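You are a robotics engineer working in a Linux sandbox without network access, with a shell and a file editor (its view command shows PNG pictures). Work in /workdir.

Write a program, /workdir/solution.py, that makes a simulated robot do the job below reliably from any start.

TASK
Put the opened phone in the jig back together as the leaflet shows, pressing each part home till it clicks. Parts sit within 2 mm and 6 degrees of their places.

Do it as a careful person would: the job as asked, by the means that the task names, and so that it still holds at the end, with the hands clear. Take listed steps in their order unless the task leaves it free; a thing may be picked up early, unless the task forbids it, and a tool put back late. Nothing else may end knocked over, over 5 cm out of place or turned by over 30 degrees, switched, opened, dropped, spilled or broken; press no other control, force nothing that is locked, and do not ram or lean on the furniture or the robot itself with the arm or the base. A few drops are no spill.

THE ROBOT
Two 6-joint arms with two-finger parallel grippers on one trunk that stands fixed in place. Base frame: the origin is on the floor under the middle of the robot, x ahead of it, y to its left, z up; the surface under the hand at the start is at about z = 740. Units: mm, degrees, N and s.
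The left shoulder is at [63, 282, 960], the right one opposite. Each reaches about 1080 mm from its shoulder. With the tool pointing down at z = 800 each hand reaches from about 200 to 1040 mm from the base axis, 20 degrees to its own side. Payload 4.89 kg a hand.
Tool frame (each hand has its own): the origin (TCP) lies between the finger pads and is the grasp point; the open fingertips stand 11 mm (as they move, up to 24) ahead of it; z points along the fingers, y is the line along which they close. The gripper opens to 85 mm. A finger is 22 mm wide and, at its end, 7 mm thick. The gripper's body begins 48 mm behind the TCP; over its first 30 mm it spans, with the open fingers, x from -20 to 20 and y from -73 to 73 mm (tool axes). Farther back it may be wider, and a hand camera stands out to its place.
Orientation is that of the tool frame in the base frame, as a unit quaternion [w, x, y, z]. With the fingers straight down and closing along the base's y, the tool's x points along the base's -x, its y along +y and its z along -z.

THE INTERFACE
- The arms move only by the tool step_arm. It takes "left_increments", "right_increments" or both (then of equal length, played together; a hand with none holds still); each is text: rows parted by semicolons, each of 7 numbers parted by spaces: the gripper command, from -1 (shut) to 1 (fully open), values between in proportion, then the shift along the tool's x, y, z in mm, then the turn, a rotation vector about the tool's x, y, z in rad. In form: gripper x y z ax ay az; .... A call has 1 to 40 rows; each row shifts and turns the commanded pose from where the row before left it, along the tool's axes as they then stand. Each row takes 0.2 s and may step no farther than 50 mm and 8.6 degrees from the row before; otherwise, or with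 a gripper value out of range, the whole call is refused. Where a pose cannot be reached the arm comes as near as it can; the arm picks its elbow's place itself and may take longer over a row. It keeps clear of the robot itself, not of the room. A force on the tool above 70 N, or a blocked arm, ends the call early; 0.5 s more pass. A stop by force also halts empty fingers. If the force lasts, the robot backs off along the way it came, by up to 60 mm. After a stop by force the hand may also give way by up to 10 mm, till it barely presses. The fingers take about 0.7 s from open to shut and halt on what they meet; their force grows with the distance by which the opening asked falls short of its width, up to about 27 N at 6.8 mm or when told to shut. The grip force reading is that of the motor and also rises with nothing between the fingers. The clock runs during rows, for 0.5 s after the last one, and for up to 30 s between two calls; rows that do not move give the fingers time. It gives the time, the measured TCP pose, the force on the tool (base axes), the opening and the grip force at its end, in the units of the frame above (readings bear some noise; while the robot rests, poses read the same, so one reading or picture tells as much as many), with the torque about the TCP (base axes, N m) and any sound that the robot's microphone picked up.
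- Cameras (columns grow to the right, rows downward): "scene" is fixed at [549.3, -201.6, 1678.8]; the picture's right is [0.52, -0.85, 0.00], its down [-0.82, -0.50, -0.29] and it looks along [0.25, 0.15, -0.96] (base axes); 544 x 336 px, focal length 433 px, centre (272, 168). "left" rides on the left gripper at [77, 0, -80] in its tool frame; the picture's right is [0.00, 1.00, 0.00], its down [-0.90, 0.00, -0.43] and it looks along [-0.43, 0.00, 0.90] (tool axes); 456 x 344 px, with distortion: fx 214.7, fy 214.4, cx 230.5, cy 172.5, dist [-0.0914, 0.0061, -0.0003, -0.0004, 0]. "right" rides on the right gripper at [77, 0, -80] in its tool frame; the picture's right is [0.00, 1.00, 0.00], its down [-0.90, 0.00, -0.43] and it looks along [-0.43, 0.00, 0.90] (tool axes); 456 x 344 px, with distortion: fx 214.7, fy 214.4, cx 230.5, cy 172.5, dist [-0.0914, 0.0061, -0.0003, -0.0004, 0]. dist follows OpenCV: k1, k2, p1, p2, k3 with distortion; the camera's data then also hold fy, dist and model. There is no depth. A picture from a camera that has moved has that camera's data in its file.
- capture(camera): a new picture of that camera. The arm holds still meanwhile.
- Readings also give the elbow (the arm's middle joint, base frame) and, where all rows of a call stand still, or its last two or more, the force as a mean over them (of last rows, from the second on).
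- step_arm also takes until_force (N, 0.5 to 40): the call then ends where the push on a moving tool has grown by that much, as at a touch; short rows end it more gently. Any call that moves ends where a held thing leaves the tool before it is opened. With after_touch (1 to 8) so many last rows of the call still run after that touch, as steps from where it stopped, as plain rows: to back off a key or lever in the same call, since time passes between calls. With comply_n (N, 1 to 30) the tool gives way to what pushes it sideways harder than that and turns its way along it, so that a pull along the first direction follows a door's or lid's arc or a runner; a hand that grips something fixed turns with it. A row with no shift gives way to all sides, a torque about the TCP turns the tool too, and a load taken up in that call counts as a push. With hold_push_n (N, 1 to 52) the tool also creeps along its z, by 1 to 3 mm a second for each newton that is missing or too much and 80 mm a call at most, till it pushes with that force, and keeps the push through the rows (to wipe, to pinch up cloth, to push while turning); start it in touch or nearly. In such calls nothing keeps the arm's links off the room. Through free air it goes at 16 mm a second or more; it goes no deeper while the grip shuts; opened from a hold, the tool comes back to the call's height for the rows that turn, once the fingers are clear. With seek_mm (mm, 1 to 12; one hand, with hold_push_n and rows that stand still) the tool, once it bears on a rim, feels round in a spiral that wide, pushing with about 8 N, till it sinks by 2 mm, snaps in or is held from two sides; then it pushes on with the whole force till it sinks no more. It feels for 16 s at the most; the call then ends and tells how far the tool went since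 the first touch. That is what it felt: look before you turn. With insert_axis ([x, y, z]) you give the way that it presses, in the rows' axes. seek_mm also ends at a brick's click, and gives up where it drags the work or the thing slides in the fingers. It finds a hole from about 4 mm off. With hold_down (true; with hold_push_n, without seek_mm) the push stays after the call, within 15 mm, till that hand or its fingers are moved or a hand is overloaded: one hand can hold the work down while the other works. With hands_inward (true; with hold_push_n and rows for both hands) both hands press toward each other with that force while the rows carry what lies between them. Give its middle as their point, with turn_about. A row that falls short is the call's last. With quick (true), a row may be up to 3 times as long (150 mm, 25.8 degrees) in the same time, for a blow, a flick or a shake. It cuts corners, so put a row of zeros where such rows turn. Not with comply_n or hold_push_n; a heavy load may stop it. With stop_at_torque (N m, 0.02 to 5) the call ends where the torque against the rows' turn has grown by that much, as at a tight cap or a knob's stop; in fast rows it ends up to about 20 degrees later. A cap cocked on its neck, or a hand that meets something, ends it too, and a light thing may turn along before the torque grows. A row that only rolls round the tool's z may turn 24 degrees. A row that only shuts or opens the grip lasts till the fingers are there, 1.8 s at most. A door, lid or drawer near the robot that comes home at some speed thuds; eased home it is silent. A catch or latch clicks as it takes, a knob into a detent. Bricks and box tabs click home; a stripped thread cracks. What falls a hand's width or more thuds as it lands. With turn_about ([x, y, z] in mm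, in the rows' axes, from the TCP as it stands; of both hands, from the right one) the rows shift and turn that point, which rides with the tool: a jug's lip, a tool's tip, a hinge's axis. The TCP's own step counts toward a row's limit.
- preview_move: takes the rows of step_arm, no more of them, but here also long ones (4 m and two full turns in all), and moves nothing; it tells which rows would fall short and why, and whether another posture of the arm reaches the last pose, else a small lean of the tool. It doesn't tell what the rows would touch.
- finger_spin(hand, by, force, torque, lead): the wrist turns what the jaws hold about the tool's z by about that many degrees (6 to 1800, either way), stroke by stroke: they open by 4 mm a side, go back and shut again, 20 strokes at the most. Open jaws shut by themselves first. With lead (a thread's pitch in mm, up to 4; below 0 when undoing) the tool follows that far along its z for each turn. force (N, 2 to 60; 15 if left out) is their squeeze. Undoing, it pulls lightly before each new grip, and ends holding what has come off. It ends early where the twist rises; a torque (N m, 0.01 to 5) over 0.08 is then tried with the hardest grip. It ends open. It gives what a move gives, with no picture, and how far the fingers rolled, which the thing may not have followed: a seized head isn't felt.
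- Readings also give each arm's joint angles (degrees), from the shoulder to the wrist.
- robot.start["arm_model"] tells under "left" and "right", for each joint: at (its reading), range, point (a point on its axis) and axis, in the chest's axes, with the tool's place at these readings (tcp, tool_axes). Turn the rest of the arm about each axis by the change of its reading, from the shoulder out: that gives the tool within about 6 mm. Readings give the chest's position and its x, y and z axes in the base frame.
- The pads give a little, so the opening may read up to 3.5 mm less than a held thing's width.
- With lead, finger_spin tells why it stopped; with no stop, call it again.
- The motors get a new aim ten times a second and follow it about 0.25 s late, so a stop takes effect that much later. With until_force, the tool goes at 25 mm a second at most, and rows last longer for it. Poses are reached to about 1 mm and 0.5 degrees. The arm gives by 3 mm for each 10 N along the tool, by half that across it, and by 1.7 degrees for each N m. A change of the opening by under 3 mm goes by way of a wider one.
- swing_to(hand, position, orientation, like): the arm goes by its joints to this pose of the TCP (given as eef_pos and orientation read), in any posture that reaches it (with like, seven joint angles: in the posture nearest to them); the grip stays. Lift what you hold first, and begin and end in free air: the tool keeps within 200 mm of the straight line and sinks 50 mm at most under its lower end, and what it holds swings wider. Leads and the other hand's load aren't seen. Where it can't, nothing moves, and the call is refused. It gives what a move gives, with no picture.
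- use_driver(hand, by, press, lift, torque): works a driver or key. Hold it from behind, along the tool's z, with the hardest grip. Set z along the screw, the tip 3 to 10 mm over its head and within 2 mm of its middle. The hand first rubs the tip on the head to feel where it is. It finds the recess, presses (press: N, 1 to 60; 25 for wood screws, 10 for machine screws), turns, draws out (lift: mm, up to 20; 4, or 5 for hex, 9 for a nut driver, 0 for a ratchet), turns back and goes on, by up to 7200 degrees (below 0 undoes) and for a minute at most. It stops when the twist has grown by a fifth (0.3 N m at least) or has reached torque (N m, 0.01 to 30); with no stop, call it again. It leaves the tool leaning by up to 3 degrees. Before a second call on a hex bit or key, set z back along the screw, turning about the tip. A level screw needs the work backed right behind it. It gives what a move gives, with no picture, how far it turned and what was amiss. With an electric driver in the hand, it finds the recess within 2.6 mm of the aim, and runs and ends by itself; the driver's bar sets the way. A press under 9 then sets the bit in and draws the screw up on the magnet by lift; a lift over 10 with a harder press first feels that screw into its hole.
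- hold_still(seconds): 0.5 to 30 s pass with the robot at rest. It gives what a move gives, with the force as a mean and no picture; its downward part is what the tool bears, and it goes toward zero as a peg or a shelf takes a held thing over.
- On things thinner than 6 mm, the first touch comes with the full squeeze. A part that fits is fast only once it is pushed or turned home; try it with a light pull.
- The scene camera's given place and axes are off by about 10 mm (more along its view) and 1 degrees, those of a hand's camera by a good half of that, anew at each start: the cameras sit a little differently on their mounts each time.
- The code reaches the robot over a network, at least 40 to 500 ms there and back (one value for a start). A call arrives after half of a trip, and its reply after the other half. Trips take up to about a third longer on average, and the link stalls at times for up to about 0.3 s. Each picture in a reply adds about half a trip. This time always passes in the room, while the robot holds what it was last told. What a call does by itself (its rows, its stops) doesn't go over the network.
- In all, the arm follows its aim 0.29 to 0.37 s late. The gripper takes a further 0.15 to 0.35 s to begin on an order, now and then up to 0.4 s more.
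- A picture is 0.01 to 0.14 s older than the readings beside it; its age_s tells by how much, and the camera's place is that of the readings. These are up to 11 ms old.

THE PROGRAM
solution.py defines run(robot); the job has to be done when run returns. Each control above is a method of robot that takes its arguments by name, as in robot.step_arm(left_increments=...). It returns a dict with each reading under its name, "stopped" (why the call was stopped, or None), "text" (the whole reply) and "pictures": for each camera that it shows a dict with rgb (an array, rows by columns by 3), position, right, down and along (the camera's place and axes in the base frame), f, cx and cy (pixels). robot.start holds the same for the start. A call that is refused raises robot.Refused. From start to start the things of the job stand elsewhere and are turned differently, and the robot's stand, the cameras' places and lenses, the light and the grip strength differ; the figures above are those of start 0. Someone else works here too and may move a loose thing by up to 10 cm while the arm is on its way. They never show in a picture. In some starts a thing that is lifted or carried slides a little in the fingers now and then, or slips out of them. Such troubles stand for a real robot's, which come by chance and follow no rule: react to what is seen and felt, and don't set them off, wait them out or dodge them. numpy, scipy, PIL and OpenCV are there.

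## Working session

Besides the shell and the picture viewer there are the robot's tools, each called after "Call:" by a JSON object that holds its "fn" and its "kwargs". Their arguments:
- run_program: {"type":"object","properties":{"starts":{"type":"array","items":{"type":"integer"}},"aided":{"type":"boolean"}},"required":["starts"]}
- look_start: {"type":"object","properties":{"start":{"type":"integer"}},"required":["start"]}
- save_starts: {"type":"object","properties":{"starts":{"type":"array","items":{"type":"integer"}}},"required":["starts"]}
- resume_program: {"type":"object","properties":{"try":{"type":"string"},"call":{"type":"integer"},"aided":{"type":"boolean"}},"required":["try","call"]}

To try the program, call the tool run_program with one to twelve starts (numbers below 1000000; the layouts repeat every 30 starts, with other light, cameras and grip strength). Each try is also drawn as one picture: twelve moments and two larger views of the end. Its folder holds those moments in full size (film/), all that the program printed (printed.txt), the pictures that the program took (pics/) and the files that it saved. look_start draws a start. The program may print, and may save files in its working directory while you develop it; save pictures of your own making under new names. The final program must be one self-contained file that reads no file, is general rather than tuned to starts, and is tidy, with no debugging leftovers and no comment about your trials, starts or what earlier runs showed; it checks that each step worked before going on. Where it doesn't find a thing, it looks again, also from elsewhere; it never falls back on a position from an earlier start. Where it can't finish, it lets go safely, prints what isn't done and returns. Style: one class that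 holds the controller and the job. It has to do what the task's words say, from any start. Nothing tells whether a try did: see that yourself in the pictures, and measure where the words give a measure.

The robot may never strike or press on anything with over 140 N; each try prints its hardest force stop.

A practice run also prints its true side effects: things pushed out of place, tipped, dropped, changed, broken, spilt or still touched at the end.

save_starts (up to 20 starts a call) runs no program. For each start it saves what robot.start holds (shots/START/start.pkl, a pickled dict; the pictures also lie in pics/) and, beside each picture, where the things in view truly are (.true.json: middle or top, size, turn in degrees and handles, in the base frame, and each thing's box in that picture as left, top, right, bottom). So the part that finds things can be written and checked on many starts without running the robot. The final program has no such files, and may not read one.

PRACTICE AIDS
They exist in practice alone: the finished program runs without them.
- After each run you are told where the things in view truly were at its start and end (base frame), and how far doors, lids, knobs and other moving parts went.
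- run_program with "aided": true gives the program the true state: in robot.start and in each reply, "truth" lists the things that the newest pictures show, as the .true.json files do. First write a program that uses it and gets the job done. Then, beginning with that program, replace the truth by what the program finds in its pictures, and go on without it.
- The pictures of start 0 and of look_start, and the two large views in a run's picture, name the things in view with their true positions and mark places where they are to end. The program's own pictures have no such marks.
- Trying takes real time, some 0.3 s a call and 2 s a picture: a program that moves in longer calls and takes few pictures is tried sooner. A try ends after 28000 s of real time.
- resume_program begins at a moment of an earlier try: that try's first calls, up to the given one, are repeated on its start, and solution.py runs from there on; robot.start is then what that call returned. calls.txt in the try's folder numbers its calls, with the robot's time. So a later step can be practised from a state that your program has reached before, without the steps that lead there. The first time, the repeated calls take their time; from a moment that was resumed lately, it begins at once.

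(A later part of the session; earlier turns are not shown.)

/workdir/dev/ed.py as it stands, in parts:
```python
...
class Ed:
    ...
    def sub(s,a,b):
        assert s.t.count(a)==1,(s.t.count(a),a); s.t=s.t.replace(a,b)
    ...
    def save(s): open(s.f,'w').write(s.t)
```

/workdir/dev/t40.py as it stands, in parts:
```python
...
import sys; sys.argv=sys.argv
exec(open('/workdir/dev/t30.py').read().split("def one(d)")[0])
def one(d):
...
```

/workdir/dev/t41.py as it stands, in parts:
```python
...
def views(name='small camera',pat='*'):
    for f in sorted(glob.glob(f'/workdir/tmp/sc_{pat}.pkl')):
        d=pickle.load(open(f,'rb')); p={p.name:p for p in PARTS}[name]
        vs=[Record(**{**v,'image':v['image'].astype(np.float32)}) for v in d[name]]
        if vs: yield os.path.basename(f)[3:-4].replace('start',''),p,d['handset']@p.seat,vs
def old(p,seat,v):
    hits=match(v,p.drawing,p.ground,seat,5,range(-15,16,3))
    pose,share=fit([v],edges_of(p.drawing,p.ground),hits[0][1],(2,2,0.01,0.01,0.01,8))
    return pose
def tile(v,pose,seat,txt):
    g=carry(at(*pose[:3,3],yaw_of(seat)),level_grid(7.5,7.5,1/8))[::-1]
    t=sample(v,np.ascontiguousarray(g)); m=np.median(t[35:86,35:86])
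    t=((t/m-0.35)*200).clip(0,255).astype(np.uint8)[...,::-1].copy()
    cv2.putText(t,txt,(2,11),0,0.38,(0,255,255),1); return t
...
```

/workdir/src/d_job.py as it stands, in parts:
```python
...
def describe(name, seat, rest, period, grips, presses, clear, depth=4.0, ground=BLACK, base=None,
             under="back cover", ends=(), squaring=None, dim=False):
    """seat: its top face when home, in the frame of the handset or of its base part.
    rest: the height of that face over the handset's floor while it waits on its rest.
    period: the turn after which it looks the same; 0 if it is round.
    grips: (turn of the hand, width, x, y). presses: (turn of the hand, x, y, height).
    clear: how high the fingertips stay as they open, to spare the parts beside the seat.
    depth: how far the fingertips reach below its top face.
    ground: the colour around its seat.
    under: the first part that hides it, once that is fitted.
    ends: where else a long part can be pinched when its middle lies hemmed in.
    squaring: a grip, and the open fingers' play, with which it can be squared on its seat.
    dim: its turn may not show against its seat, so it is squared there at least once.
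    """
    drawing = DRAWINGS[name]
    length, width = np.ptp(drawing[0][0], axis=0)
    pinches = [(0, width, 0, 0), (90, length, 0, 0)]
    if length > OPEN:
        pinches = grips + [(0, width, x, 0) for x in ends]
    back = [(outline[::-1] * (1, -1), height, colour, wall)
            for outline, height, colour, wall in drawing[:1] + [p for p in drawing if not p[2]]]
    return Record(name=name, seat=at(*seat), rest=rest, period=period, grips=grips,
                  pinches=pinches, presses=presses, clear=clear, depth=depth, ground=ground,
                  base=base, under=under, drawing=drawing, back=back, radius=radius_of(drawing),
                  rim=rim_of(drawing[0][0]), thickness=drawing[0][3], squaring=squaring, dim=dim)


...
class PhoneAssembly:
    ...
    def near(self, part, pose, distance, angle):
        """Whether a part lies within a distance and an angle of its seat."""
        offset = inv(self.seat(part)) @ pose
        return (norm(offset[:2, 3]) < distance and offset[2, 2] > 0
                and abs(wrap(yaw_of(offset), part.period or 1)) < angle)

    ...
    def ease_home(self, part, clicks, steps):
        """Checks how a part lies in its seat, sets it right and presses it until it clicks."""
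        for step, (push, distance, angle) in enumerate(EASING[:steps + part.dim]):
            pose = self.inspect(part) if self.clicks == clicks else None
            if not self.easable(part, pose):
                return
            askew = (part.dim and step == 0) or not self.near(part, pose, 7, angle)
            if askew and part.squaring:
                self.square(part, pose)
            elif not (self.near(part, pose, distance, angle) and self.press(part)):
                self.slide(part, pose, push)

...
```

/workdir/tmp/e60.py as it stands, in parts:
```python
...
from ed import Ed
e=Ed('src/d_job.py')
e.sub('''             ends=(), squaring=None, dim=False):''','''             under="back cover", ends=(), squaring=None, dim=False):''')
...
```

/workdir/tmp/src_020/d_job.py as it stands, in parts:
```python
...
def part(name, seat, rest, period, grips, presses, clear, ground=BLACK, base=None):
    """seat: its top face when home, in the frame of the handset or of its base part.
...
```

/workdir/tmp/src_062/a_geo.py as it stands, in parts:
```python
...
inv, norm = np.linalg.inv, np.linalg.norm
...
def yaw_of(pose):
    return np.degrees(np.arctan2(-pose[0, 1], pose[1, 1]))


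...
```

Call:
{"fn": "resume_program", "kwargs": {"try": "063_start799318", "call": 83, "aided": true}}

```text
start 799318: the program ran to its end; ended at 216 s after 41 calls; force stops 0; side effects: none; picture: runs/065_start799318/film.png
truly, at the start (base frame, mm): earpiece middle [651.0, 145.0, 755.0], turned -26.0 degrees; green port board middle [899.0, -196.0, 755.0], turned -33.0 degrees; blue main board middle [549.0, 88.0, 754.0], turned 64.0 degrees; large shield can middle [598.0, 27.0, 753.0], turned -26.0 degrees; small shield can middle [623.0, 83.0, 753.0], turned -26.0 degrees; large camera middle [623.0, 228.0, 755.0], turned -26.0 degrees; sim card middle [945.0, -128.0, 753.0], turned -33.0 degrees; grey camera cover middle [588.0, 172.0, 752.0], turned -26.0 degrees; black loudspeaker middle [849.0, -164.0, 753.0], turned -33.0 degrees; orange-tipped battery middle [829.0, -250.0, 756.0], turned 147.0 degrees; teal back cover middle [814.0, 73.0, 758.0], turned -50.0 degrees; blue parts rest middle [599.0, 129.0, 746.0], turned -26.0 degrees; blue parts rest middle [875.0, -178.0, 746.0], turned -33.0 degrees; open handset middle [742.0, -50.0, 754.0], turned -45.0 degrees; charger board middle [967.0, -313.0, 757.0], turned -45.0 degrees; level display middle [996.0, -362.0, 756.0], turned -45.0 degrees
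truly, at the end (base frame, mm): earpiece middle [651.0, 145.0, 755.0], turned -26.0 degrees; small camera middle [712.0, 5.0, 755.0], turned 45.0 degrees; coin motor middle [893.0, -95.0, 755.0], turned -33.0 degrees; green port board middle [899.0, -196.0, 755.0], turned -33.0 degrees; blue main board middle [549.0, 88.0, 754.0], turned 64.0 degrees; large shield can middle [598.0, 27.0, 753.0], turned -26.0 degrees; small shield can middle [623.0, 83.0, 753.0], turned -26.0 degrees; large camera middle [623.0, 228.0, 755.0], turned -26.0 degrees; sim card middle [945.0, -128.0, 753.0], turned -33.0 degrees; grey camera cover middle [588.0, 172.0, 752.0], turned -26.0 degrees; black loudspeaker middle [849.0, -164.0, 753.0], turned -33.0 degrees; orange-tipped battery middle [829.0, -250.0, 756.0], turned 147.0 degrees; teal back cover middle [814.0, 73.0, 758.0], turned -50.0 degrees; blue parts rest middle [814.0, 73.0, 749.0], turned -50.0 degrees; open handset middle [742.0, -50.0, 754.0], turned -45.0 degrees; blue parts rest middle [599.0, 129.0, 746.0], turned -26.0 degrees
```

```bash
cd /workdir; grep -v '^$' runs/065_*/printed.txt | cut -c1-190 | head -30
```

```text
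calibrated right [-4.59 -5.08 -8.87] [-0.1  -0.01  0.43] sd 0.25 8 [-0.51  0.82  0.24  0.04  0.06  0.05] handset [-0.23  0.3   0.25 -0.06] t 173.0
  inspected m0.52 q0.77 [-0.   -0.27 -4.74] true [ 0.04 -0.26 79.06] tilt 1 z [1. 6.]
  squared [ 8.52 -0.96] low 1.8 op 7.8/15.7 f [-0.3, 1.3, -0.5]
  inspected m0.55 q0.94 [ 0.45 -0.93  1.43] true [ 0.74 -0.97 90.06] tilt 0 z [1. 5.]
   HEARD 'snap' t 210.5
  pressed [5.76 0.52] low 3.6 op 0.1/10.3 f [-0.3, 0.4, 1.8]
1
  inspected m0.46 q0.87 [ 0.56 -0.97  0.93] true [ 0.74 -0.97 90.06] tilt 0 z [0. 4.]
  done small camera True
```

```bash
cd /workdir && python3 - <<'EOF'
import sys; sys.path.insert(0,'/workdir/dev')
from ed import Ed
e=Ed('src/d_job.py')
e.sub('askew = (part.dim and step == 0) or not self.near(part, pose, 7, angle)','askew = not self.near(part, pose, 7, min(angle, 2.4 * step) if part.dim else angle)')
e.sub('dim: its turn may not show against its seat, so it is squared there at least once.','dim: its turn hardly shows against its seat, so it is squared once, and again on any doubt.')
e.save()
EOF
python3 dev/clean.py && cp solution.py tmp/solution_066.py && rm -rf tmp/src_066 && cp -r src tmp/src_066; diff tmp/solution_062.py solution.py; python3 -c "import solution"; rm -rf __pycache__; python3 -c "
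print([(n,n%30) for n in [2170,6012,18013,33014,64005,105017,204019,307821,419908,530026,744023,866004]])"
```

```text
1308 lines
454c454
<     dim: its turn does not show against its seat, so it is squared there in any case.
---
>     dim: its turn hardly shows against its seat, so it is squared once, and again on any doubt.
1186c1186
<         for step, (push, distance, angle) in enumerate(EASING[:steps]):
---
>         for step, (push, distance, angle) in enumerate(EASING[:steps + part.dim]):
1190c1190
<             askew = step == 0 if part.dim else not self.near(part, pose, 7, angle)
---
>             askew = not self.near(part, pose, 7, min(angle, 2.4 * step) if part.dim else angle)
[(2170, 10), (6012, 12), (18013, 13), (33014, 14), (64005, 15), (105017, 17), (204019, 19), (307821, 21), (419908, 28), (530026, 16), (744023, 23), (866004, 24)]
```

Call:
{"fn": "run_program", "kwargs": {"starts": [2170,6012,18013,33014,64005,105017,204019,307821,419908,530026,744023,866004]}}

```text
start 2170: the program ran to its end; ended at 978 s after 658 calls; force stops 0; side effects: none; picture: runs/066_start2170/film.png
truly, at the start (base frame, mm): earpiece middle [675.0, 93.0, 755.0], turned -34.0 degrees; green port board middle [867.0, -219.0, 755.0], turned -57.0 degrees; blue main board middle [566.0, 50.0, 754.0], turned 56.0 degrees; large shield can middle [605.0, -17.0, 753.0], turned -34.0 degrees; small shield can middle [638.0, 35.0, 753.0], turned -34.0 degrees; large camera middle [658.0, 179.0, 755.0], turned -34.0 degrees; sim card middle [937.0, -176.0, 753.0], turned -57.0 degrees; grey camera cover middle [616.0, 127.0, 752.0], turned -34.0 degrees; black loudspeaker middle [834.0, -168.0, 753.0], turned -57.0 degrees; orange-tipped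 battery middle [780.0, -238.0, 756.0], turned 123.0 degrees; teal back cover middle [834.0, 42.0, 758.0], turned -45.0 degrees; open handset middle [742.0, -50.0, 754.0], turned -45.0 degrees; blue parts rest middle [852.0, -192.0, 746.0], turned -57.0 degrees; blue parts rest middle [620.0, 84.0, 746.0], turned -34.0 degrees; charger board middle [967.0, -313.0, 757.0], turned -45.0 degrees; blue parts rest middle [834.0, 42.0, 749.0], turned -45.0 degrees
truly, at the end (base frame, mm): green port board middle [778.0, -95.0, 755.0], turned -46.0 degrees; blue main board middle [739.0, -45.0, 754.0], turned -45.0 degrees; large shield can middle [738.0, -22.0, 755.0], turned -45.0 degrees; small shield can middle [698.0, -30.0, 755.0], turned -44.0 degrees; large camera middle [711.0, -17.0, 756.0], turned 45.0 degrees; sim card middle [716.0, -44.0, 755.0], turned -44.0 degrees; grey camera cover middle [706.0, -12.0, 757.0], turned -44.0 degrees; black loudspeaker middle [783.0, -90.0, 757.0], turned -46.0 degrees; orange-tipped battery middle [751.0, -69.0, 756.0], turned -45.0 degrees; teal back cover middle [743.0, -49.0, 758.0], turned -46.0 degrees

start 6012: the program ran to its end; ended at 1432 s after 767 calls; force stops 0; side effects: none; picture: runs/066_start6012/film.png
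truly, at the start (base frame, mm): earpiece middle [608.0, 86.0, 755.0], turned -25.0 degrees; small camera middle [627.0, 137.0, 755.0], turned -25.0 degrees; green port board middle [924.0, -213.0, 755.0], turned -50.0 degrees; blue main board middle [507.0, 27.0, 754.0], turned 65.0 degrees; large shield can middle [556.0, -33.0, 753.0], turned -25.0 degrees; small shield can middle [581.0, 24.0, 753.0], turned -25.0 degrees; large camera middle [578.0, 169.0, 755.0], turned -25.0 degrees; sim card middle [988.0, -161.0, 753.0], turned -50.0 degrees; grey camera cover middle [545.0, 112.0, 752.0], turned -25.0 degrees; black loudspeaker middle [886.0, -167.0, 753.0], turned -50.0 degrees; orange-tipped battery middle [841.0, -243.0, 756.0], turned 130.0 degrees; teal back cover middle [804.0, 92.0, 758.0], turned -44.0 degrees; blue parts rest middle [556.0, 69.0, 746.0], turned -25.0 degrees; open handset middle [742.0, -50.0, 754.0], turned -45.0 degrees; blue parts rest middle [906.0, -189.0, 746.0], turned -50.0 degrees; charger board middle [967.0, -313.0, 757.0], turned -45.0 degrees
truly, at the end (base frame, mm): green port board middle [778.0, -96.0, 755.0], turned -46.0 degrees; blue main board middle [739.0, -46.0, 754.0], turned -45.0 degrees; large shield can middle [738.0, -22.0, 755.0], turned -45.0 degrees; small shield can middle [698.0, -30.0, 755.0], turned -49.0 degrees; large camera middle [711.0, -18.0, 756.0], turned 47.0 degrees; grey camera cover middle [706.0, -13.0, 757.0], turned -45.0 degrees; black loudspeaker middle [783.0, -90.0, 757.0], turned -45.0 degrees; orange-tipped battery middle [751.0, -69.0, 756.0], turned -45.0 degrees; teal back cover middle [742.0, -49.0, 759.0], turned -44.0 degrees

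start 18013: the program ran to its end; ended at 919 s after 617 calls; force stops 0; side effects: none; picture: runs/066_start18013/film.png
truly, at the start (base frame, mm): green port board middle [899.0, -208.0, 755.0], turned -29.0 degrees; blue main board middle [549.0, 88.0, 754.0], turned 39.0 degrees; large shield can middle [567.0, 13.0, 753.0], turned -51.0 degrees; small shield can middle [614.0, 54.0, 753.0], turned -51.0 degrees; sim card middle [941.0, -138.0, 753.0], turned -29.0 degrees; grey camera cover middle [620.0, 148.0, 752.0], turned -51.0 degrees; black loudspeaker middle [847.0, -179.0, 753.0], turned -29.0 degrees; orange-tipped battery middle [832.0, -266.0, 756.0], turned 151.0 degrees; teal back cover middle [816.0, 31.0, 758.0], turned -41.0 degrees; blue parts rest middle [611.0, 105.0, 746.0], turned -51.0 degrees; open handset middle [742.0, -50.0, 754.0], turned -45.0 degrees
truly, at the end (base frame, mm): green port board middle [777.0, -96.0, 755.0], turned -44.0 degrees; blue main board middle [738.0, -46.0, 754.0], turned -45.0 degrees; large shield can middle [737.0, -22.0, 755.0], turned -45.0 degrees; small shield can middle [698.0, -30.0, 755.0], turned -42.0 degrees; grey camera cover middle [705.0, -13.0, 757.0], turned -45.0 degrees; black loudspeaker middle [783.0, -90.0, 757.0], turned -45.0 degrees; orange-tipped battery middle [751.0, -69.0, 756.0], turned -45.0 degrees; teal back cover middle [742.0, -49.0, 758.0], turned -45.0 degrees

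start 33014: the program ran to its end; ended at 985 s after 610 calls; force stops 0; side effects: none; picture: runs/066_start33014/film.png
truly, at the start (base frame, mm): earpiece middle [617.0, 60.0, 755.0], turned -33.0 degrees; green port board middle [885.0, -213.0, 755.0], turned -52.0 degrees; blue main board middle [509.0, 15.0, 754.0], turned 57.0 degrees; large shield can middle [549.0, -51.0, 753.0], turned -33.0 degrees; small shield can middle [581.0, 2.0, 753.0], turned -33.0 degrees; large camera middle [599.0, 146.0, 755.0], turned -33.0 degrees; sim card middle [951.0, -164.0, 753.0], turned -52.0 degrees; grey camera cover middle [558.0, 93.0, 752.0], turned -33.0 degrees; black loudspeaker middle [849.0, -166.0, 753.0], turned -52.0 degrees; orange-tipped battery middle [802.0, -240.0, 756.0], turned 128.0 degrees; teal back cover middle [829.0, 20.0, 758.0], turned -38.0 degrees; blue parts rest middle [563.0, 50.0, 746.0], turned -33.0 degrees; phone leaflet middle [919.0, 201.0, 873.0], turned -40.0 degrees; open handset middle [742.0, -50.0, 754.0], turned -45.0 degrees; blue parts rest middle [869.0, -188.0, 746.0], turned -52.0 degrees; blue parts rest middle [829.0, 20.0, 749.0], turned -38.0 degrees
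truly, at the end (base frame, mm): earpiece middle [699.0, -6.0, 755.0], turned -46.0 degrees; green port board middle [778.0, -96.0, 755.0], turned -45.0 degrees; blue main board middle [738.0, -46.0, 754.0], turned -46.0 degrees; large shield can middle [738.0, -22.0, 755.0], turned -46.0 degrees; small shield can middle [698.0, -30.0, 755.0], turned -45.0 degrees; large camera middle [711.0, -18.0, 756.0], turned 44.0 degrees; sim card middle [716.0, -44.0, 755.0], turned -45.0 degrees; grey camera cover middle [706.0, -13.0, 757.0], turned -45.0 degrees; black loudspeaker middle [783.0, -90.0, 757.0], turned -45.0 degrees; orange-tipped battery middle [751.0, -69.0, 756.0], turned -45.0 degrees; teal back cover middle [742.0, -50.0, 758.0], turned -45.0 degrees

start 64005: the program ran to its end; ended at 1189 s after 679 calls; force stops 0; side effects: none; picture: runs/066_start64005/film.png
truly, at the start (base frame, mm): earpiece middle [617.0, 71.0, 755.0], turned -26.0 degrees; green port board middle [887.0, -239.0, 755.0], turned -41.0 degrees; blue main board middle [515.0, 14.0, 754.0], turned 64.0 degrees; large shield can middle [563.0, -47.0, 753.0], turned -26.0 degrees; small shield can middle [589.0, 9.0, 753.0], turned -26.0 degrees; large camera middle [588.0, 154.0, 755.0], turned -26.0 degrees; sim card middle [942.0, -179.0, 753.0], turned -41.0 degrees; grey camera cover middle [554.0, 98.0, 752.0], turned -26.0 degrees; black loudspeaker middle [841.0, -200.0, 753.0], turned -41.0 degrees; orange-tipped battery middle [810.0, -283.0, 756.0], turned 139.0 degrees; teal back cover middle [835.0, 0.0, 758.0], turned -46.0 degrees; blue parts rest middle [564.0, 55.0, 746.0], turned -26.0 degrees; blue parts rest middle [865.0,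 -218.0, 746.0], turned -41.0 degrees; open handset middle [742.0, -50.0, 754.0], turned -45.0 degrees
truly, at the end (base frame, mm): green port board middle [778.0, -96.0, 755.0], turned -45.0 degrees; blue main board middle [739.0, -46.0, 754.0], turned -45.0 degrees; large shield can middle [738.0, -22.0, 755.0], turned -45.0 degrees; small shield can middle [698.0, -31.0, 755.0], turned -45.0 degrees; large camera middle [711.0, -18.0, 756.0], turned 45.0 degrees; sim card middle [716.0, -44.0, 755.0], turned -44.0 degrees; grey camera cover middle [706.0, -13.0, 757.0], turned -45.0 degrees; black loudspeaker middle [784.0, -91.0, 757.0], turned -45.0 degrees; orange-tipped battery middle [752.0, -69.0, 756.0], turned -45.0 degrees; teal back cover middle [743.0, -50.0, 758.0], turned -45.0 degrees

start 105017: the program ran to its end; ended at 991 s after 677 calls; force stops 0; side effects: none; picture: runs/066_start105017/film.png
truly, at the start (base frame, mm): green port board middle [879.0, -220.0, 755.0], turned -36.0 degrees; blue main board middle [594.0, 144.0, 754.0], turned 28.0 degrees; large shield can middle [597.0, 66.0, 753.0], turned -62.0 degrees; small shield can middle [651.0, 97.0, 753.0], turned -62.0 degrees; large camera middle [735.0, 215.0, 755.0], turned -62.0 degrees; sim card middle [930.0, -156.0, 753.0], turned -36.0 degrees; grey camera cover middle [674.0, 189.0, 752.0], turned -62.0 degrees; black loudspeaker middle [831.0, -185.0, 753.0], turned -36.0 degrees; orange-tipped battery middle [806.0, -269.0, 756.0], turned 144.0 degrees; teal back cover middle [914.0, 1.0, 758.0], turned -42.0 degrees; blue parts rest middle [657.0, 149.0, 746.0], turned -62.0 degrees; open handset middle [742.0, -50.0, 754.0], turned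 -45.0 degrees
truly, at the end (base frame, mm): teal back cover middle [742.0, -50.0, 758.0], turned -45.0 degrees

start 204019: the program ran to its end; ended at 1000 s after 670 calls; force stops 0; side effects: none; picture: runs/066_start204019/film.png
truly, at the start (base frame, mm): earpiece middle [660.0, 75.0, 755.0], turned -37.0 degrees; green port board middle [927.0, -178.0, 755.0], turned -29.0 degrees; blue main board middle [549.0, 38.0, 754.0], turned 53.0 degrees; large shield can middle [585.0, -31.0, 753.0], turned -37.0 degrees; small shield can middle [621.0, 20.0, 753.0], turned -37.0 degrees; large camera middle [648.0, 162.0, 755.0], turned -37.0 degrees; sim card middle [969.0, -107.0, 753.0], turned -29.0 degrees; grey camera cover middle [603.0, 113.0, 752.0], turned -37.0 degrees; black loudspeaker middle [875.0, -148.0, 753.0], turned -29.0 degrees; orange-tipped battery middle [860.0, -235.0, 756.0], turned 151.0 degrees; teal back cover middle [835.0, 34.0, 758.0], turned -47.0 degrees; blue parts rest middle [605.0, 69.0, 746.0], turned -37.0 degrees; open handset middle [742.0, -50.0, 754.0], turned -45.0 degrees; phone leaflet middle [947.0, 177.0, 873.0], turned -46.0 degrees; blue parts rest middle [835.0, 34.0, 749.0], turned -47.0 degrees; blue parts rest middle [902.0, -161.0, 746.0], turned -29.0 degrees
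truly, at the end (base frame, mm): earpiece middle [699.0, -7.0, 755.0], turned -45.0 degrees; green port board middle [777.0, -96.0, 755.0], turned -45.0 degrees; blue main board middle [738.0, -46.0, 754.0], turned -46.0 degrees; large shield can middle [738.0, -23.0, 755.0], turned -46.0 degrees; small shield can middle [698.0, -31.0, 755.0], turned -47.0 degrees; large camera middle [711.0, -18.0, 756.0], turned 45.0 degrees; grey camera cover middle [706.0, -13.0, 757.0], turned -45.0 degrees; black loudspeaker middle [783.0, -91.0, 757.0], turned -45.0 degrees; orange-tipped battery middle [751.0, -69.0, 756.0], turned -45.0 degrees; teal back cover middle [742.0, -50.0, 758.0], turned -45.0 degrees

start 307821: the program ran to its end; ended at 961 s after 627 calls; force stops 0; side effects: none; picture: runs/066_start307821/film.png
truly, at the start (base frame, mm): green port board middle [917.0, -213.0, 755.0], turned -47.0 degrees; blue main board middle [547.0, 28.0, 754.0], turned 59.0 degrees; large shield can middle [590.0, -37.0, 753.0], turned -31.0 degrees; small shield can middle [620.0, 17.0, 753.0], turned -31.0 degrees; large camera middle [634.0, 161.0, 755.0], turned -31.0 degrees; sim card middle [978.0, -158.0, 753.0], turned -47.0 degrees; grey camera cover middle [594.0, 108.0, 752.0], turned -31.0 degrees; black loudspeaker middle [876.0, -169.0, 753.0], turned -47.0 degrees; orange-tipped battery middle [836.0, -248.0, 756.0], turned 133.0 degrees; teal back cover middle [851.0, 16.0, 758.0], turned -37.0 degrees; blue parts rest middle [600.0, 64.0, 746.0], turned -31.0 degrees; open handset middle [742.0, -50.0, 754.0], turned -45.0 degrees; phone leaflet middle [997.0, 153.0, 873.0], turned -43.0 degrees; blue parts rest middle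 [851.0, 16.0, 749.0], turned -37.0 degrees; blue parts rest middle [898.0, -190.0, 746.0], turned -47.0 degrees
truly, at the end (base frame, mm): green port board middle [778.0, -96.0, 755.0], turned -47.0 degrees; blue main board middle [739.0, -46.0, 754.0], turned -45.0 degrees; large shield can middle [738.0, -22.0, 755.0], turned -45.0 degrees; small shield can middle [698.0, -30.0, 755.0], turned -45.0 degrees; large camera middle [711.0, -18.0, 756.0], turned 45.0 degrees; sim card middle [716.0, -44.0, 755.0], turned -46.0 degrees; grey camera cover middle [706.0, -13.0, 757.0], turned -44.0 degrees; black loudspeaker middle [784.0, -90.0, 757.0], turned -45.0 degrees; orange-tipped battery middle [752.0, -69.0, 756.0], turned -45.0 degrees; teal back cover middle [743.0, -49.0, 758.0], turned -45.0 degrees

start 419908: the program ran to its end; ended at 1235 s after 632 calls; force stops 0; side effects: none; picture: runs/066_start419908/film.png
truly, at the start (base frame, mm): green port board middle [899.0, -196.0, 755.0], turned -33.0 degrees; blue main board middle [549.0, 88.0, 754.0], turned 64.0 degrees; large shield can middle [598.0, 27.0, 753.0], turned -26.0 degrees; small shield can middle [623.0, 83.0, 753.0], turned -26.0 degrees; large camera middle [623.0, 228.0, 755.0], turned -26.0 degrees; sim card middle [945.0, -128.0, 753.0], turned -33.0 degrees; grey camera cover middle [588.0, 172.0, 752.0], turned -26.0 degrees; black loudspeaker middle [849.0, -164.0, 753.0], turned -33.0 degrees; orange-tipped battery middle [829.0, -250.0, 756.0], turned 147.0 degrees; teal back cover middle [814.0, 73.0, 758.0], turned -50.0 degrees; blue parts rest middle [599.0, 129.0, 746.0], turned -26.0 degrees; open handset middle [742.0, -50.0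, 754.0], turned -45.0 degrees; blue parts rest middle [875.0, -178.0, 746.0], turned -33.0 degrees
truly, at the end (base frame, mm): green port board middle [777.0, -96.0, 755.0], turned -45.0 degrees; blue main board middle [739.0, -45.0, 754.0], turned -45.0 degrees; large shield can middle [737.0, -22.0, 755.0], turned -44.0 degrees; small shield can middle [698.0, -30.0, 755.0], turned -45.0 degrees; large camera middle [711.0, -17.0, 756.0], turned 45.0 degrees; grey camera cover middle [706.0, -12.0, 757.0], turned -45.0 degrees; black loudspeaker middle [783.0, -90.0, 757.0], turned -45.0 degrees; orange-tipped battery middle [751.0, -69.0, 756.0], turned -45.0 degrees; teal back cover middle [742.0, -49.0, 758.0], turned -45.0 degrees

start 530026: the program ran to its end; ended at 1156 s after 661 calls; force stops 0; side effects: none; picture: runs/066_start530026/film.png
truly, at the start (base frame, mm): green port board middle [946.0, -139.0, 755.0], turned -41.0 degrees; blue main board middle [551.0, 47.0, 754.0], turned 74.0 degrees; large shield can middle [609.0, -5.0, 753.0], turned -16.0 degrees; small shield can middle [624.0, 56.0, 753.0], turned -16.0 degrees; large camera middle [598.0, 198.0, 755.0], turned -16.0 degrees; sim card middle [1001.0, -78.0, 753.0], turned -41.0 degrees; grey camera cover middle [575.0, 136.0, 752.0], turned -16.0 degrees; black loudspeaker middle [901.0, -99.0, 753.0], turned -41.0 degrees; orange-tipped battery middle [868.0, -181.0, 756.0], turned 139.0 degrees; teal back cover middle [865.0, 54.0, 758.0], turned -41.0 degrees; blue parts rest middle [592.0, 96.0, 746.0], turned -16.0 degrees; open handset middle [742.0, -50.0, 754.0], turned -45.0 degrees; phone leaflet middle [911.0, 237.0, 873.0],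 turned -44.0 degrees
truly, at the end (base frame, mm): teal back cover middle [743.0, -50.0, 758.0], turned -45.0 degrees

start 744023: the program ran to its end; ended at 991 s after 655 calls; force stops 0; side effects: none; picture: runs/066_start744023/film.png
truly, at the start (base frame, mm): earpiece middle [626.0, 90.0, 755.0], turned -50.0 degrees; green port board middle [898.0, -224.0, 755.0], turned -52.0 degrees; blue main board middle [510.0, 78.0, 754.0], turned 40.0 degrees; large shield can middle [529.0, 3.0, 753.0], turned -50.0 degrees; small shield can middle [575.0, 44.0, 753.0], turned -50.0 degrees; large camera middle [633.0, 177.0, 755.0], turned -50.0 degrees; sim card middle [963.0, -174.0, 753.0], turned -52.0 degrees; grey camera cover middle [579.0, 139.0, 752.0], turned -50.0 degrees; black loudspeaker middle [860.0, -176.0, 753.0], turned -52.0 degrees; orange-tipped battery middle [814.0, -251.0, 756.0], turned 128.0 degrees; teal back cover middle [813.0, 59.0, 758.0], turned -34.0 degrees; blue parts rest middle [571.0, 96.0, 746.0], turned -50.0 degrees; open handset middle [742.0, -50.0, 754.0], turned -45.0 degrees; blue parts rest middle [881.0, -199.0, 746.0], turned -52.0 degrees; phone leaflet middle [899.0, 210.0, 873.0], turned -46.0 degrees
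truly, at the end (base frame, mm): green port board middle [778.0, -96.0, 755.0], turned -46.0 degrees; blue main board middle [739.0, -46.0, 754.0], turned -45.0 degrees; large shield can middle [738.0, -22.0, 755.0], turned -45.0 degrees; small shield can middle [698.0, -30.0, 755.0], turned -45.0 degrees; large camera middle [711.0, -17.0, 756.0], turned -134.0 degrees; grey camera cover middle [706.0, -13.0, 757.0], turned -45.0 degrees; black loudspeaker middle [784.0, -90.0, 757.0], turned -45.0 degrees; orange-tipped battery middle [752.0, -69.0, 756.0], turned -45.0 degrees; teal back cover middle [743.0, -49.0, 758.0], turned -45.0 degrees

start 866004: the program ran to its end; ended at 1060 s after 653 calls; force stops 0; side effects: none; picture: runs/066_start866004/film.png
truly, at the start (base frame, mm): earpiece middle [632.0, 105.0, 755.0], turned -56.0 degrees; green port board middle [917.0, -212.0, 755.0], turned -39.0 degrees; blue main board middle [515.0, 107.0, 754.0], turned 34.0 degrees; large shield can middle [526.0, 30.0, 753.0], turned -56.0 degrees; small shield can middle [577.0, 66.0, 753.0], turned -56.0 degrees; large camera middle [650.0, 191.0, 755.0], turned -56.0 degrees; sim card middle [970.0, -150.0, 753.0], turned -39.0 degrees; grey camera cover middle [591.0, 159.0, 752.0], turned -56.0 degrees; black loudspeaker middle [870.0, -174.0, 753.0], turned -39.0 degrees; orange-tipped battery middle [842.0, -258.0, 756.0], turned 141.0 degrees; teal back cover middle [816.0, 51.0, 758.0], turned -52.0 degrees; open handset middle [742.0, -50.0, 754.0], turned -45.0 degrees; phone leaflet middle [914.0, 235.0, 873.0], turned -42.0 degrees; blue parts rest middle [578.0, 117.0, 746.0], turned -56.0 degrees; blue parts rest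 middle [816.0, 51.0, 749.0], turned -52.0 degrees; blue parts rest middle [895.0, -192.0, 746.0], turned -39.0 degrees
truly, at the end (base frame, mm): earpiece middle [700.0, -6.0, 755.0], turned -45.0 degrees; green port board middle [778.0, -96.0, 755.0], turned -45.0 degrees; blue main board middle [739.0, -46.0, 754.0], turned -45.0 degrees; large shield can middle [738.0, -22.0, 755.0], turned -45.0 degrees; small shield can middle [698.0, -30.0, 755.0], turned -45.0 degrees; large camera middle [711.0, -18.0, 756.0], turned -135.0 degrees; sim card middle [716.0, -44.0, 755.0], turned -44.0 degrees; grey camera cover middle [706.0, -13.0, 757.0], turned -45.0 degrees; black loudspeaker middle [784.0, -90.0, 757.0], turned -45.0 degrees; orange-tipped battery middle [752.0, -69.0, 756.0], turned -45.0 degrees; teal back cover middle [743.0, -49.0, 758.0], turned -45.0 degrees
```

```bash
cd /workdir; for d in runs/066_*; do echo -n "$(wc -c < $d/printed.txt) "; done; echo; python3 dev/extra.py 066 2>&1 | tail -20; python3 dev/final_check.py 066 2>&1 | tail -30; python3 dev/t40.py 066; echo; python3 - <<'EOF'
__name__='x'
exec(open('/workdir/dev/t41.py').read())
cells=[]
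for n,p,seat,vs in views(pat='066*'):
    ps=[old(p,seat,v) for v in vs]; rel=[inv(seat)@q for q in ps]
    cells.append(cv2.resize(tile(vs[-1],ps[-1],seat,n),None,fx=1.6,fy=1.6)); print(n,*[np.r_[r[:2,3],yaw_of(r)] for r in rel])
cv2.imwrite('/workdir/tmp/scs_066.png',np.vstack([np.hstack(cells[:6]),np.hstack(cells[6:])]))
print('earpiece',[round(float(yaw_of(inv(seat)@old(p,seat,vs[-1]))),1) for n,p,seat,vs in views('earpiece','066*')])
a,b=[cv2.resize(cv2.imread(f'/workdir/tmp/check_066_{k}.png'),None,fx=.66,fy=.66,interpolation=cv2.INTER_AREA) for k in(0,1)]
cv2.imwrite('/workdir/tmp/check_066_all.png',np.hstack([a,b]))
EOF
```

```text
0 0 0 0 0 0 0 0 0 0 0 0 
066_start2170 parts 13 pre 14 {'small can': 9} left pics 0
066_start6012 parts 13 pre 14 {'camera cover': 12, 'battery': 12, 'back cover': 36} left pics 0
066_start18013 nominal
066_start33014 nominal
066_start64005 parts 13 pre 14 {'camera cover': 12} left pics 0
066_start105017 parts 13 pre 14 {'large camera': 16} left pics 12
066_start204019 parts 13 pre 14 {'battery': 12} left pics 0
066_start307821 parts 13 pre 14 {'camera cover': 12} left pics 0
066_start419908 nominal
066_start530026 parts 13 pre 14 {'back cover': 16} left pics 10
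066_start744023 nominal
066_start866004 nominal
066_start2170 122  {'small camera': 3, 'small can': 3}
066_start6012 157  {'small camera': 3}
066_start18013 121  {'small camera': 3}
066_start33014 121  {'small camera': 3}
066_start64005 125  {'small camera': 3}
066_start105017 129 left {'small camera': 3}
066_start204019 125  {'small camera': 3}
066_start307821 125  {'small camera': 3}
066_start419908 121  {'small camera': 3}
066_start530026 129 left {'small camera': 3, 'main board': 4, 'back cover': 0}
066_start744023 121  {'small camera': 3}
066_start866004 121  {'small camera': 3}
066_start105017 3 2; 066_start18013 3 2; 066_start204019 3 2; 066_start2170 3 2; 066_start307821 3 2; 066_start33014 3 2; 066_start419908 3 2; 066_start530026 3 2; 066_start6012 3 2; 066_start64005 3 2; 066_start744023 3 2; 066_start866004 3 2; 
066_105017 [-0.1  0.2  0.5] [-0.3  0.4 -0.1] [-0.   0.2  0.1]
066_18013 [ 0.3 -0.4 -0.3] [-0.   0.3 -1. ] [-0.1  0.  -0.8]
066_204019 [-0.1  0.2  0.5] [-0.2  0.3  1.1] [-0.1  0.1  0.3]
066_2170 [-0.1  0.3 -1.6] [-0.2  0.4  0.1] [-0.3  0.4  0.1]
066_307821 [ 0.9  0.1 -0.7] [ 0.4  0.6 -1.1] [ 0.3  0.7 -1. ]
066_33014 [0.3 0.1 2.7] [ 0.  -0.4  1.6] [-0.2 -0.6  1.4]
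066_419908 [-0.2  0.3  0.4] [-0.1 -0.  -0.1] [-0.1 -0.  -0.3]
066_530026 [ 0.8  0.3 -0.3] [0.  0.6 0.1] [0.1 0.7 0.6]
066_6012 [-0.1 -0.  -0.5] [-0.1  0.3 -0.5] [-0.2  0.3 -2.4]
066_64005 [ 0.1  0.2 -1.5] [ 0.1  0.3 -0.3] [0.3 0.4 0.5]
066_744023 [-0.1  0.4 -0.7] [-0.2  0.5 -0.5] [-0.1  0.4 -0.4]
066_866004 [-0.4  0.3 -0. ] [-0.4  0.3  1.1] [-0.2  0.2  0.1]
earpiece [-2.8, -0.1, 0.3, 0.4, 0.1, -0.3, 0.2, 1.4, 0.6, 0.3, -0.2, -0.3]
```

View /workdir/tmp/check_066_all.png

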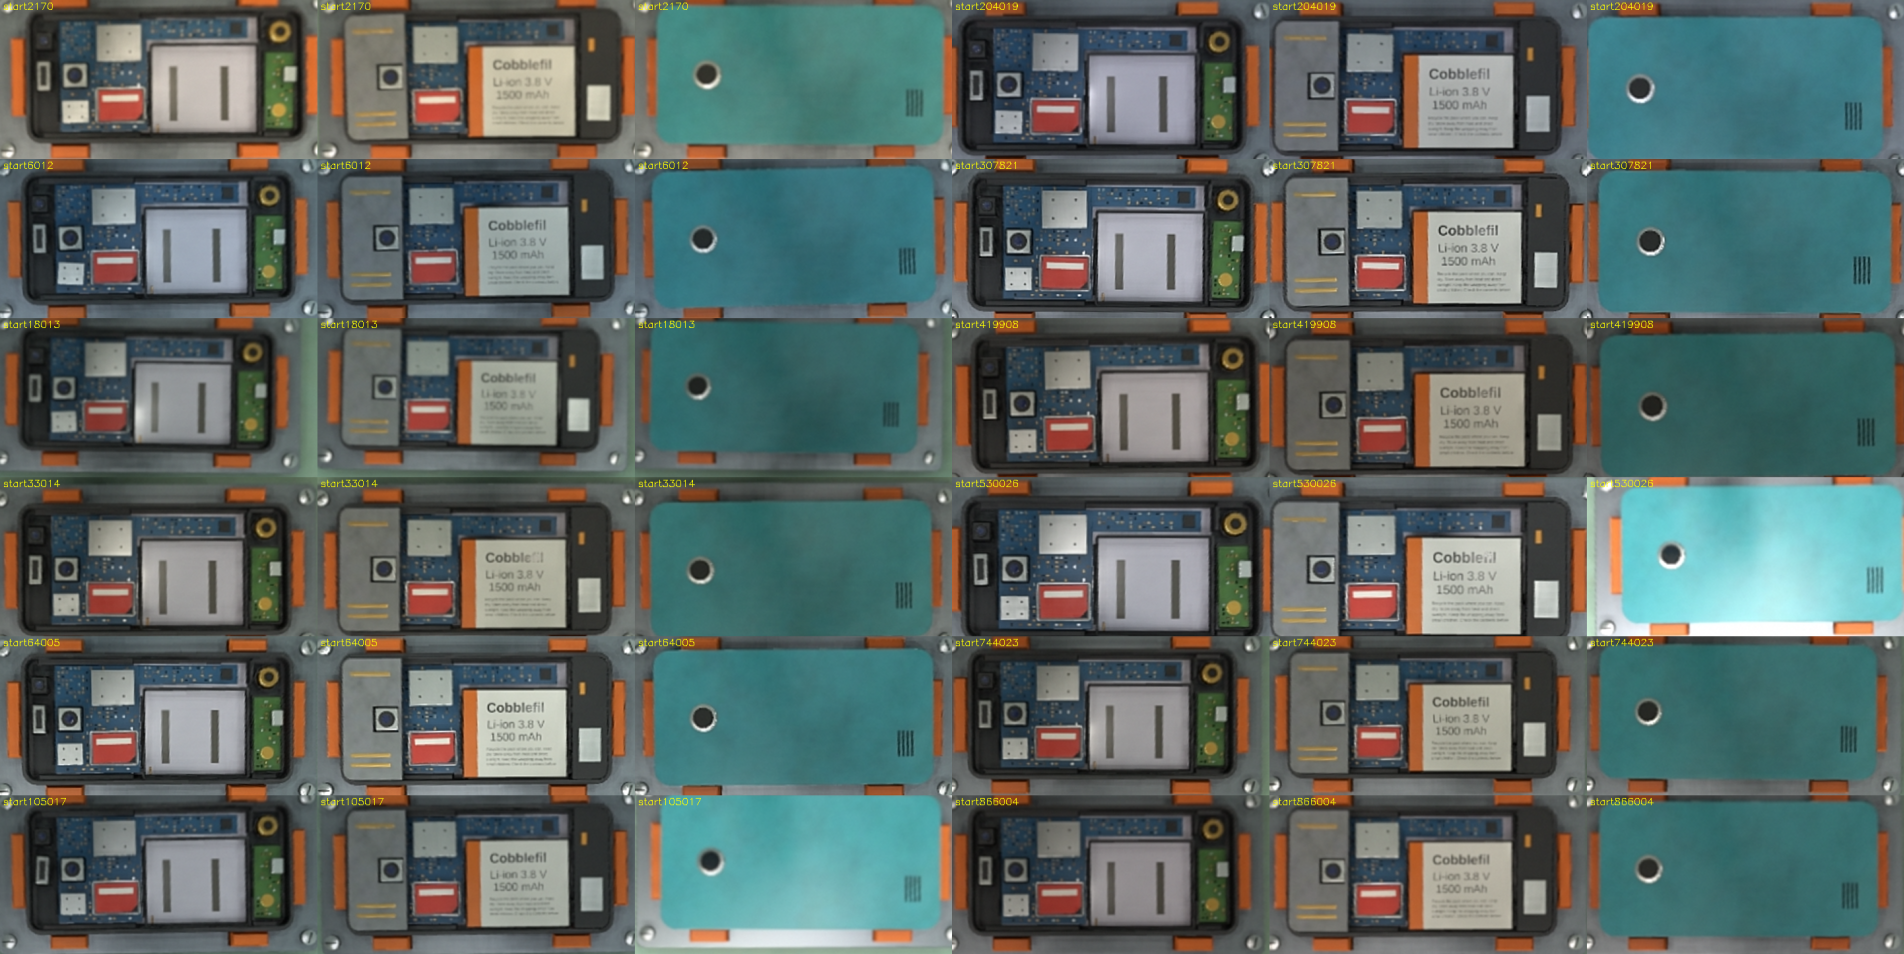

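View /workdir/tmp/scs_066.png

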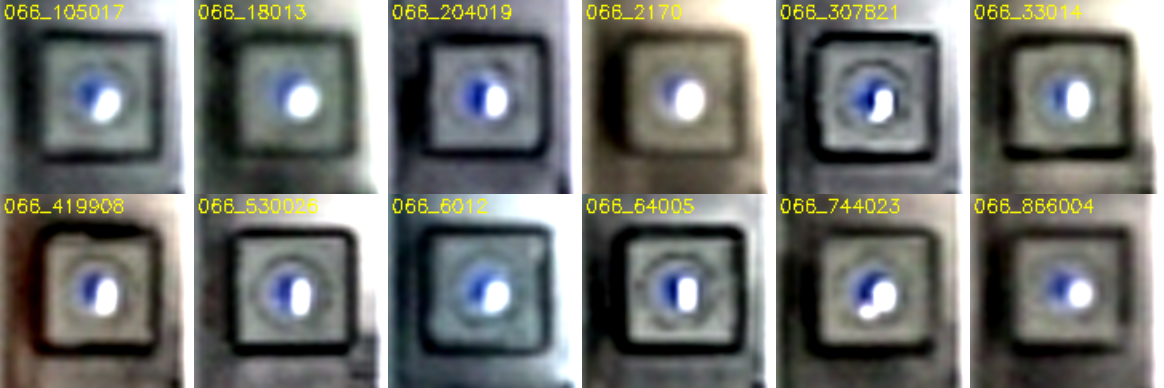

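```bash
cd /workdir && python3 - <<'EOF'
import cv2,numpy as np
ims=[]
for n in ['6012_9','6012_11','204019_11','64005_9','307821_9']:
    im=cv2.imread(f'tmp/extra_066_start{n}.png'); cv2.putText(im,n,(120,20),0,0.8,(0,0,255),2)
    ims.append(cv2.resize(np.hstack([im[:200],im[200:,:1216]]),None,fx=.66,fy=.66,interpolation=cv2.INTER_AREA))
cv2.imwrite('tmp/ex066_a.png',np.vstack(ims))
EOF
tail -32 runs/066_start6012/calls.txt | tr '\n' ';'
```

```text
736 1372.9 s step_arm;737 1373.2 s capture;738 1376.1 s step_arm;739 1376.4 s capture;740 1380.3 s step_arm;741 1382.3 s step_arm;742 1383.6 s step_arm;743 1385.0 s step_arm;744 1388.9 s step_arm;745 1391.3 s step_arm;746 1393.6 s step_arm;747 1395.2 s step_arm;748 1396.9 s step_arm;749 1398.4 s step_arm;750 1399.8 s step_arm;751 1401.5 s step_arm;752 1402.8 s step_arm;753 1405.5 s step_arm;754 1407.0 s step_arm;755 1409.1 s step_arm;756 1410.7 s step_arm;757 1412.6 s step_arm;758 1416.4 s step_arm;759 1416.7 s capture;760 1418.2 s step_arm;761 1419.4 s step_arm;762 1422.8 s step_arm;763 1424.2 s step_arm;764 1426.0 s step_arm;765 1426.3 s capture;766 1427.9 s step_arm;767 1432.3 s step_arm;
```

View /workdir/tmp/ex066_a.png

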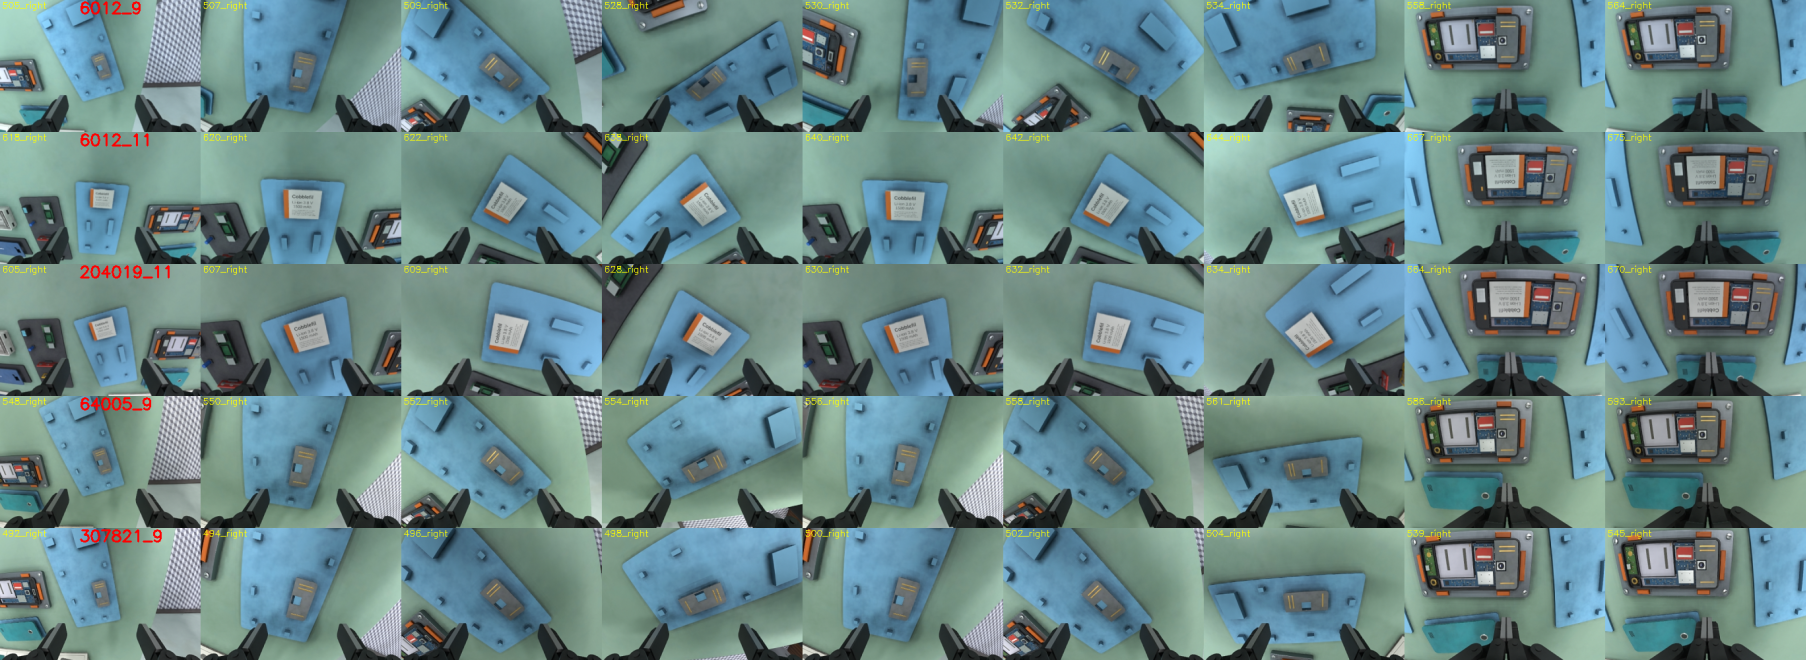

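View /workdir/tmp/extra_066_start6012_12.png

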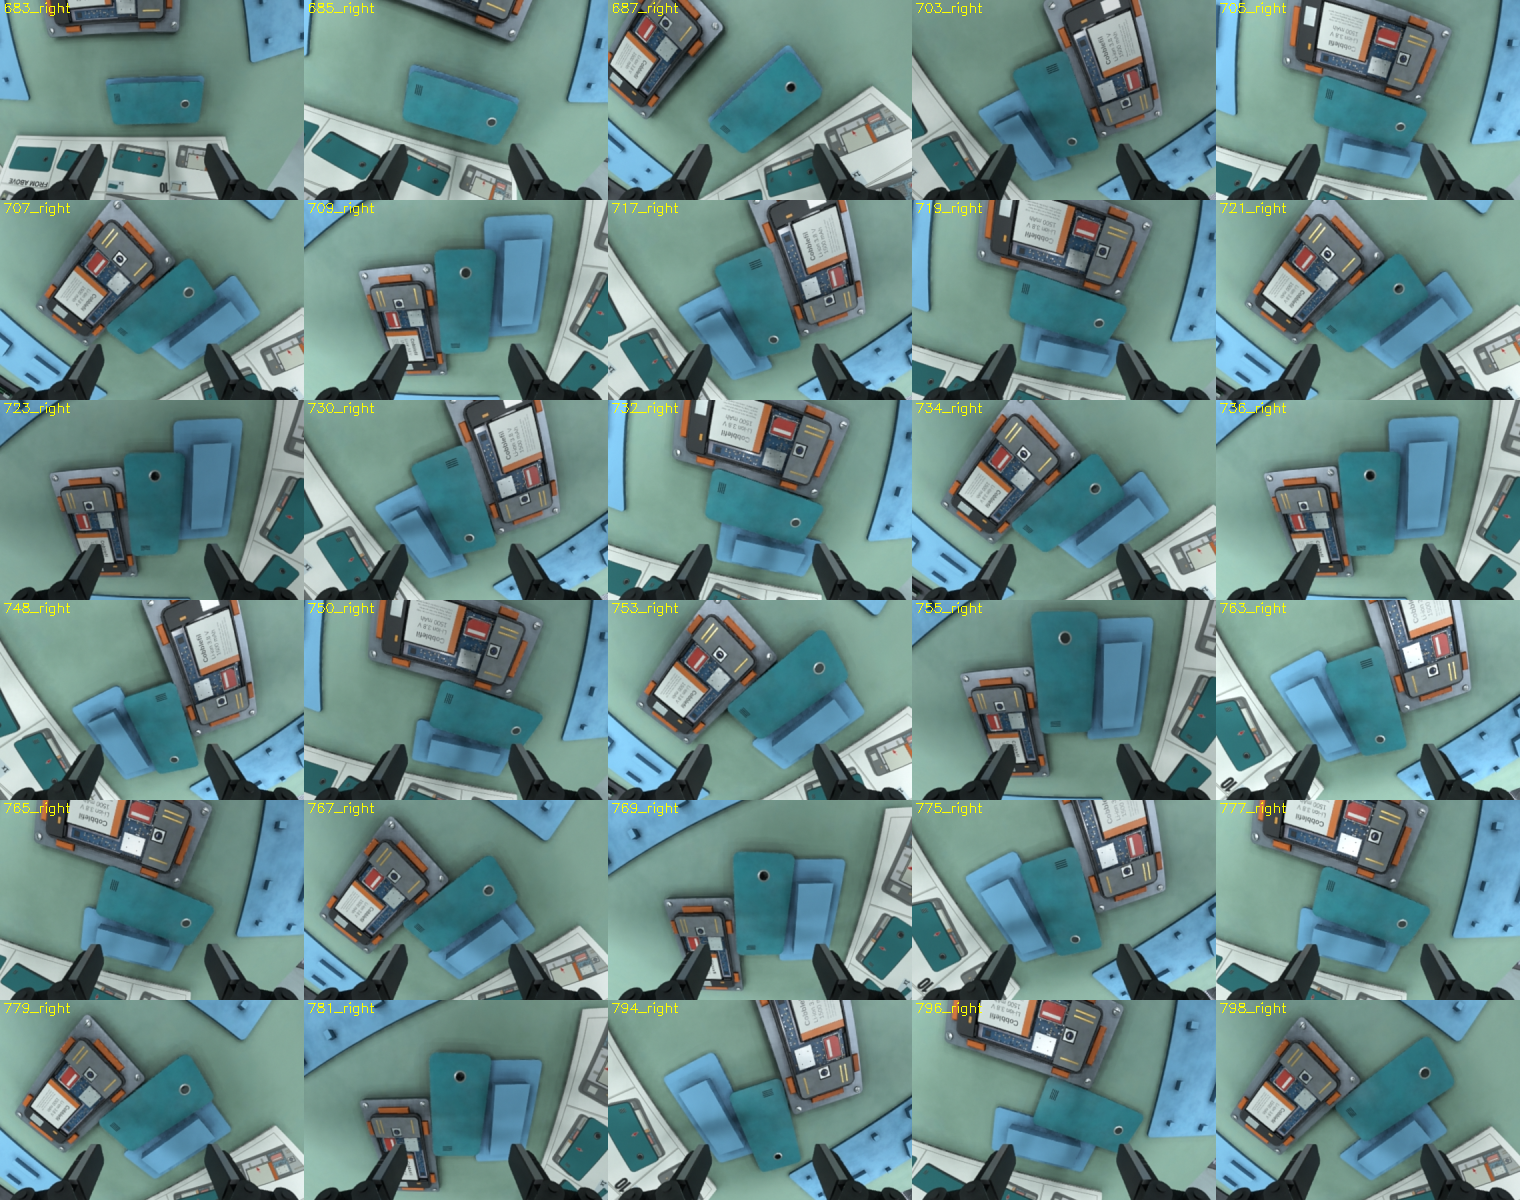

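```bash
cd /workdir && cmp solution.py tmp/solution_066.py && echo same-as-tested; grep -nE "note\(|truth|pickle|open\(|imwrite|imread|sleep|TODO" solution.py; grep -nE "^class |^import|^from|print\(" solution.py; sed -n 1,7p solution.py; rm -rf __pycache__
```

```text
same-as-tested
7:from itertools import product
8:from types import SimpleNamespace as Record
10:import cv2
11:import numpy as np
12:from scipy.fft import fft2, ifft2, irfft2, next_fast_len, rfft2
13:from scipy.ndimage import gaussian_filter1d, map_coordinates
14:from scipy.optimize import least_squares
15:from scipy.spatial.transform import Rotation
524:class PhoneAssembly:
1226:            print(f"The {part.name} has clicked, but looks off its place.")
1302:            print(f"Not done: {trouble}. Still to be fitted: {left or 'nothing'}.")
"""Puts the opened phone in the jig back together, in the order of its leaflet.

Units are mm, degrees and N. Poses are 4 x 4 matrices. A thing's frame lies in its top face,
z up; in the assembled phone all frames are parallel, x toward the port end. A hand's frame is
its tool frame turned so that z points up the fingers and x away from the hand's camera.
"""
from itertools import product
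```

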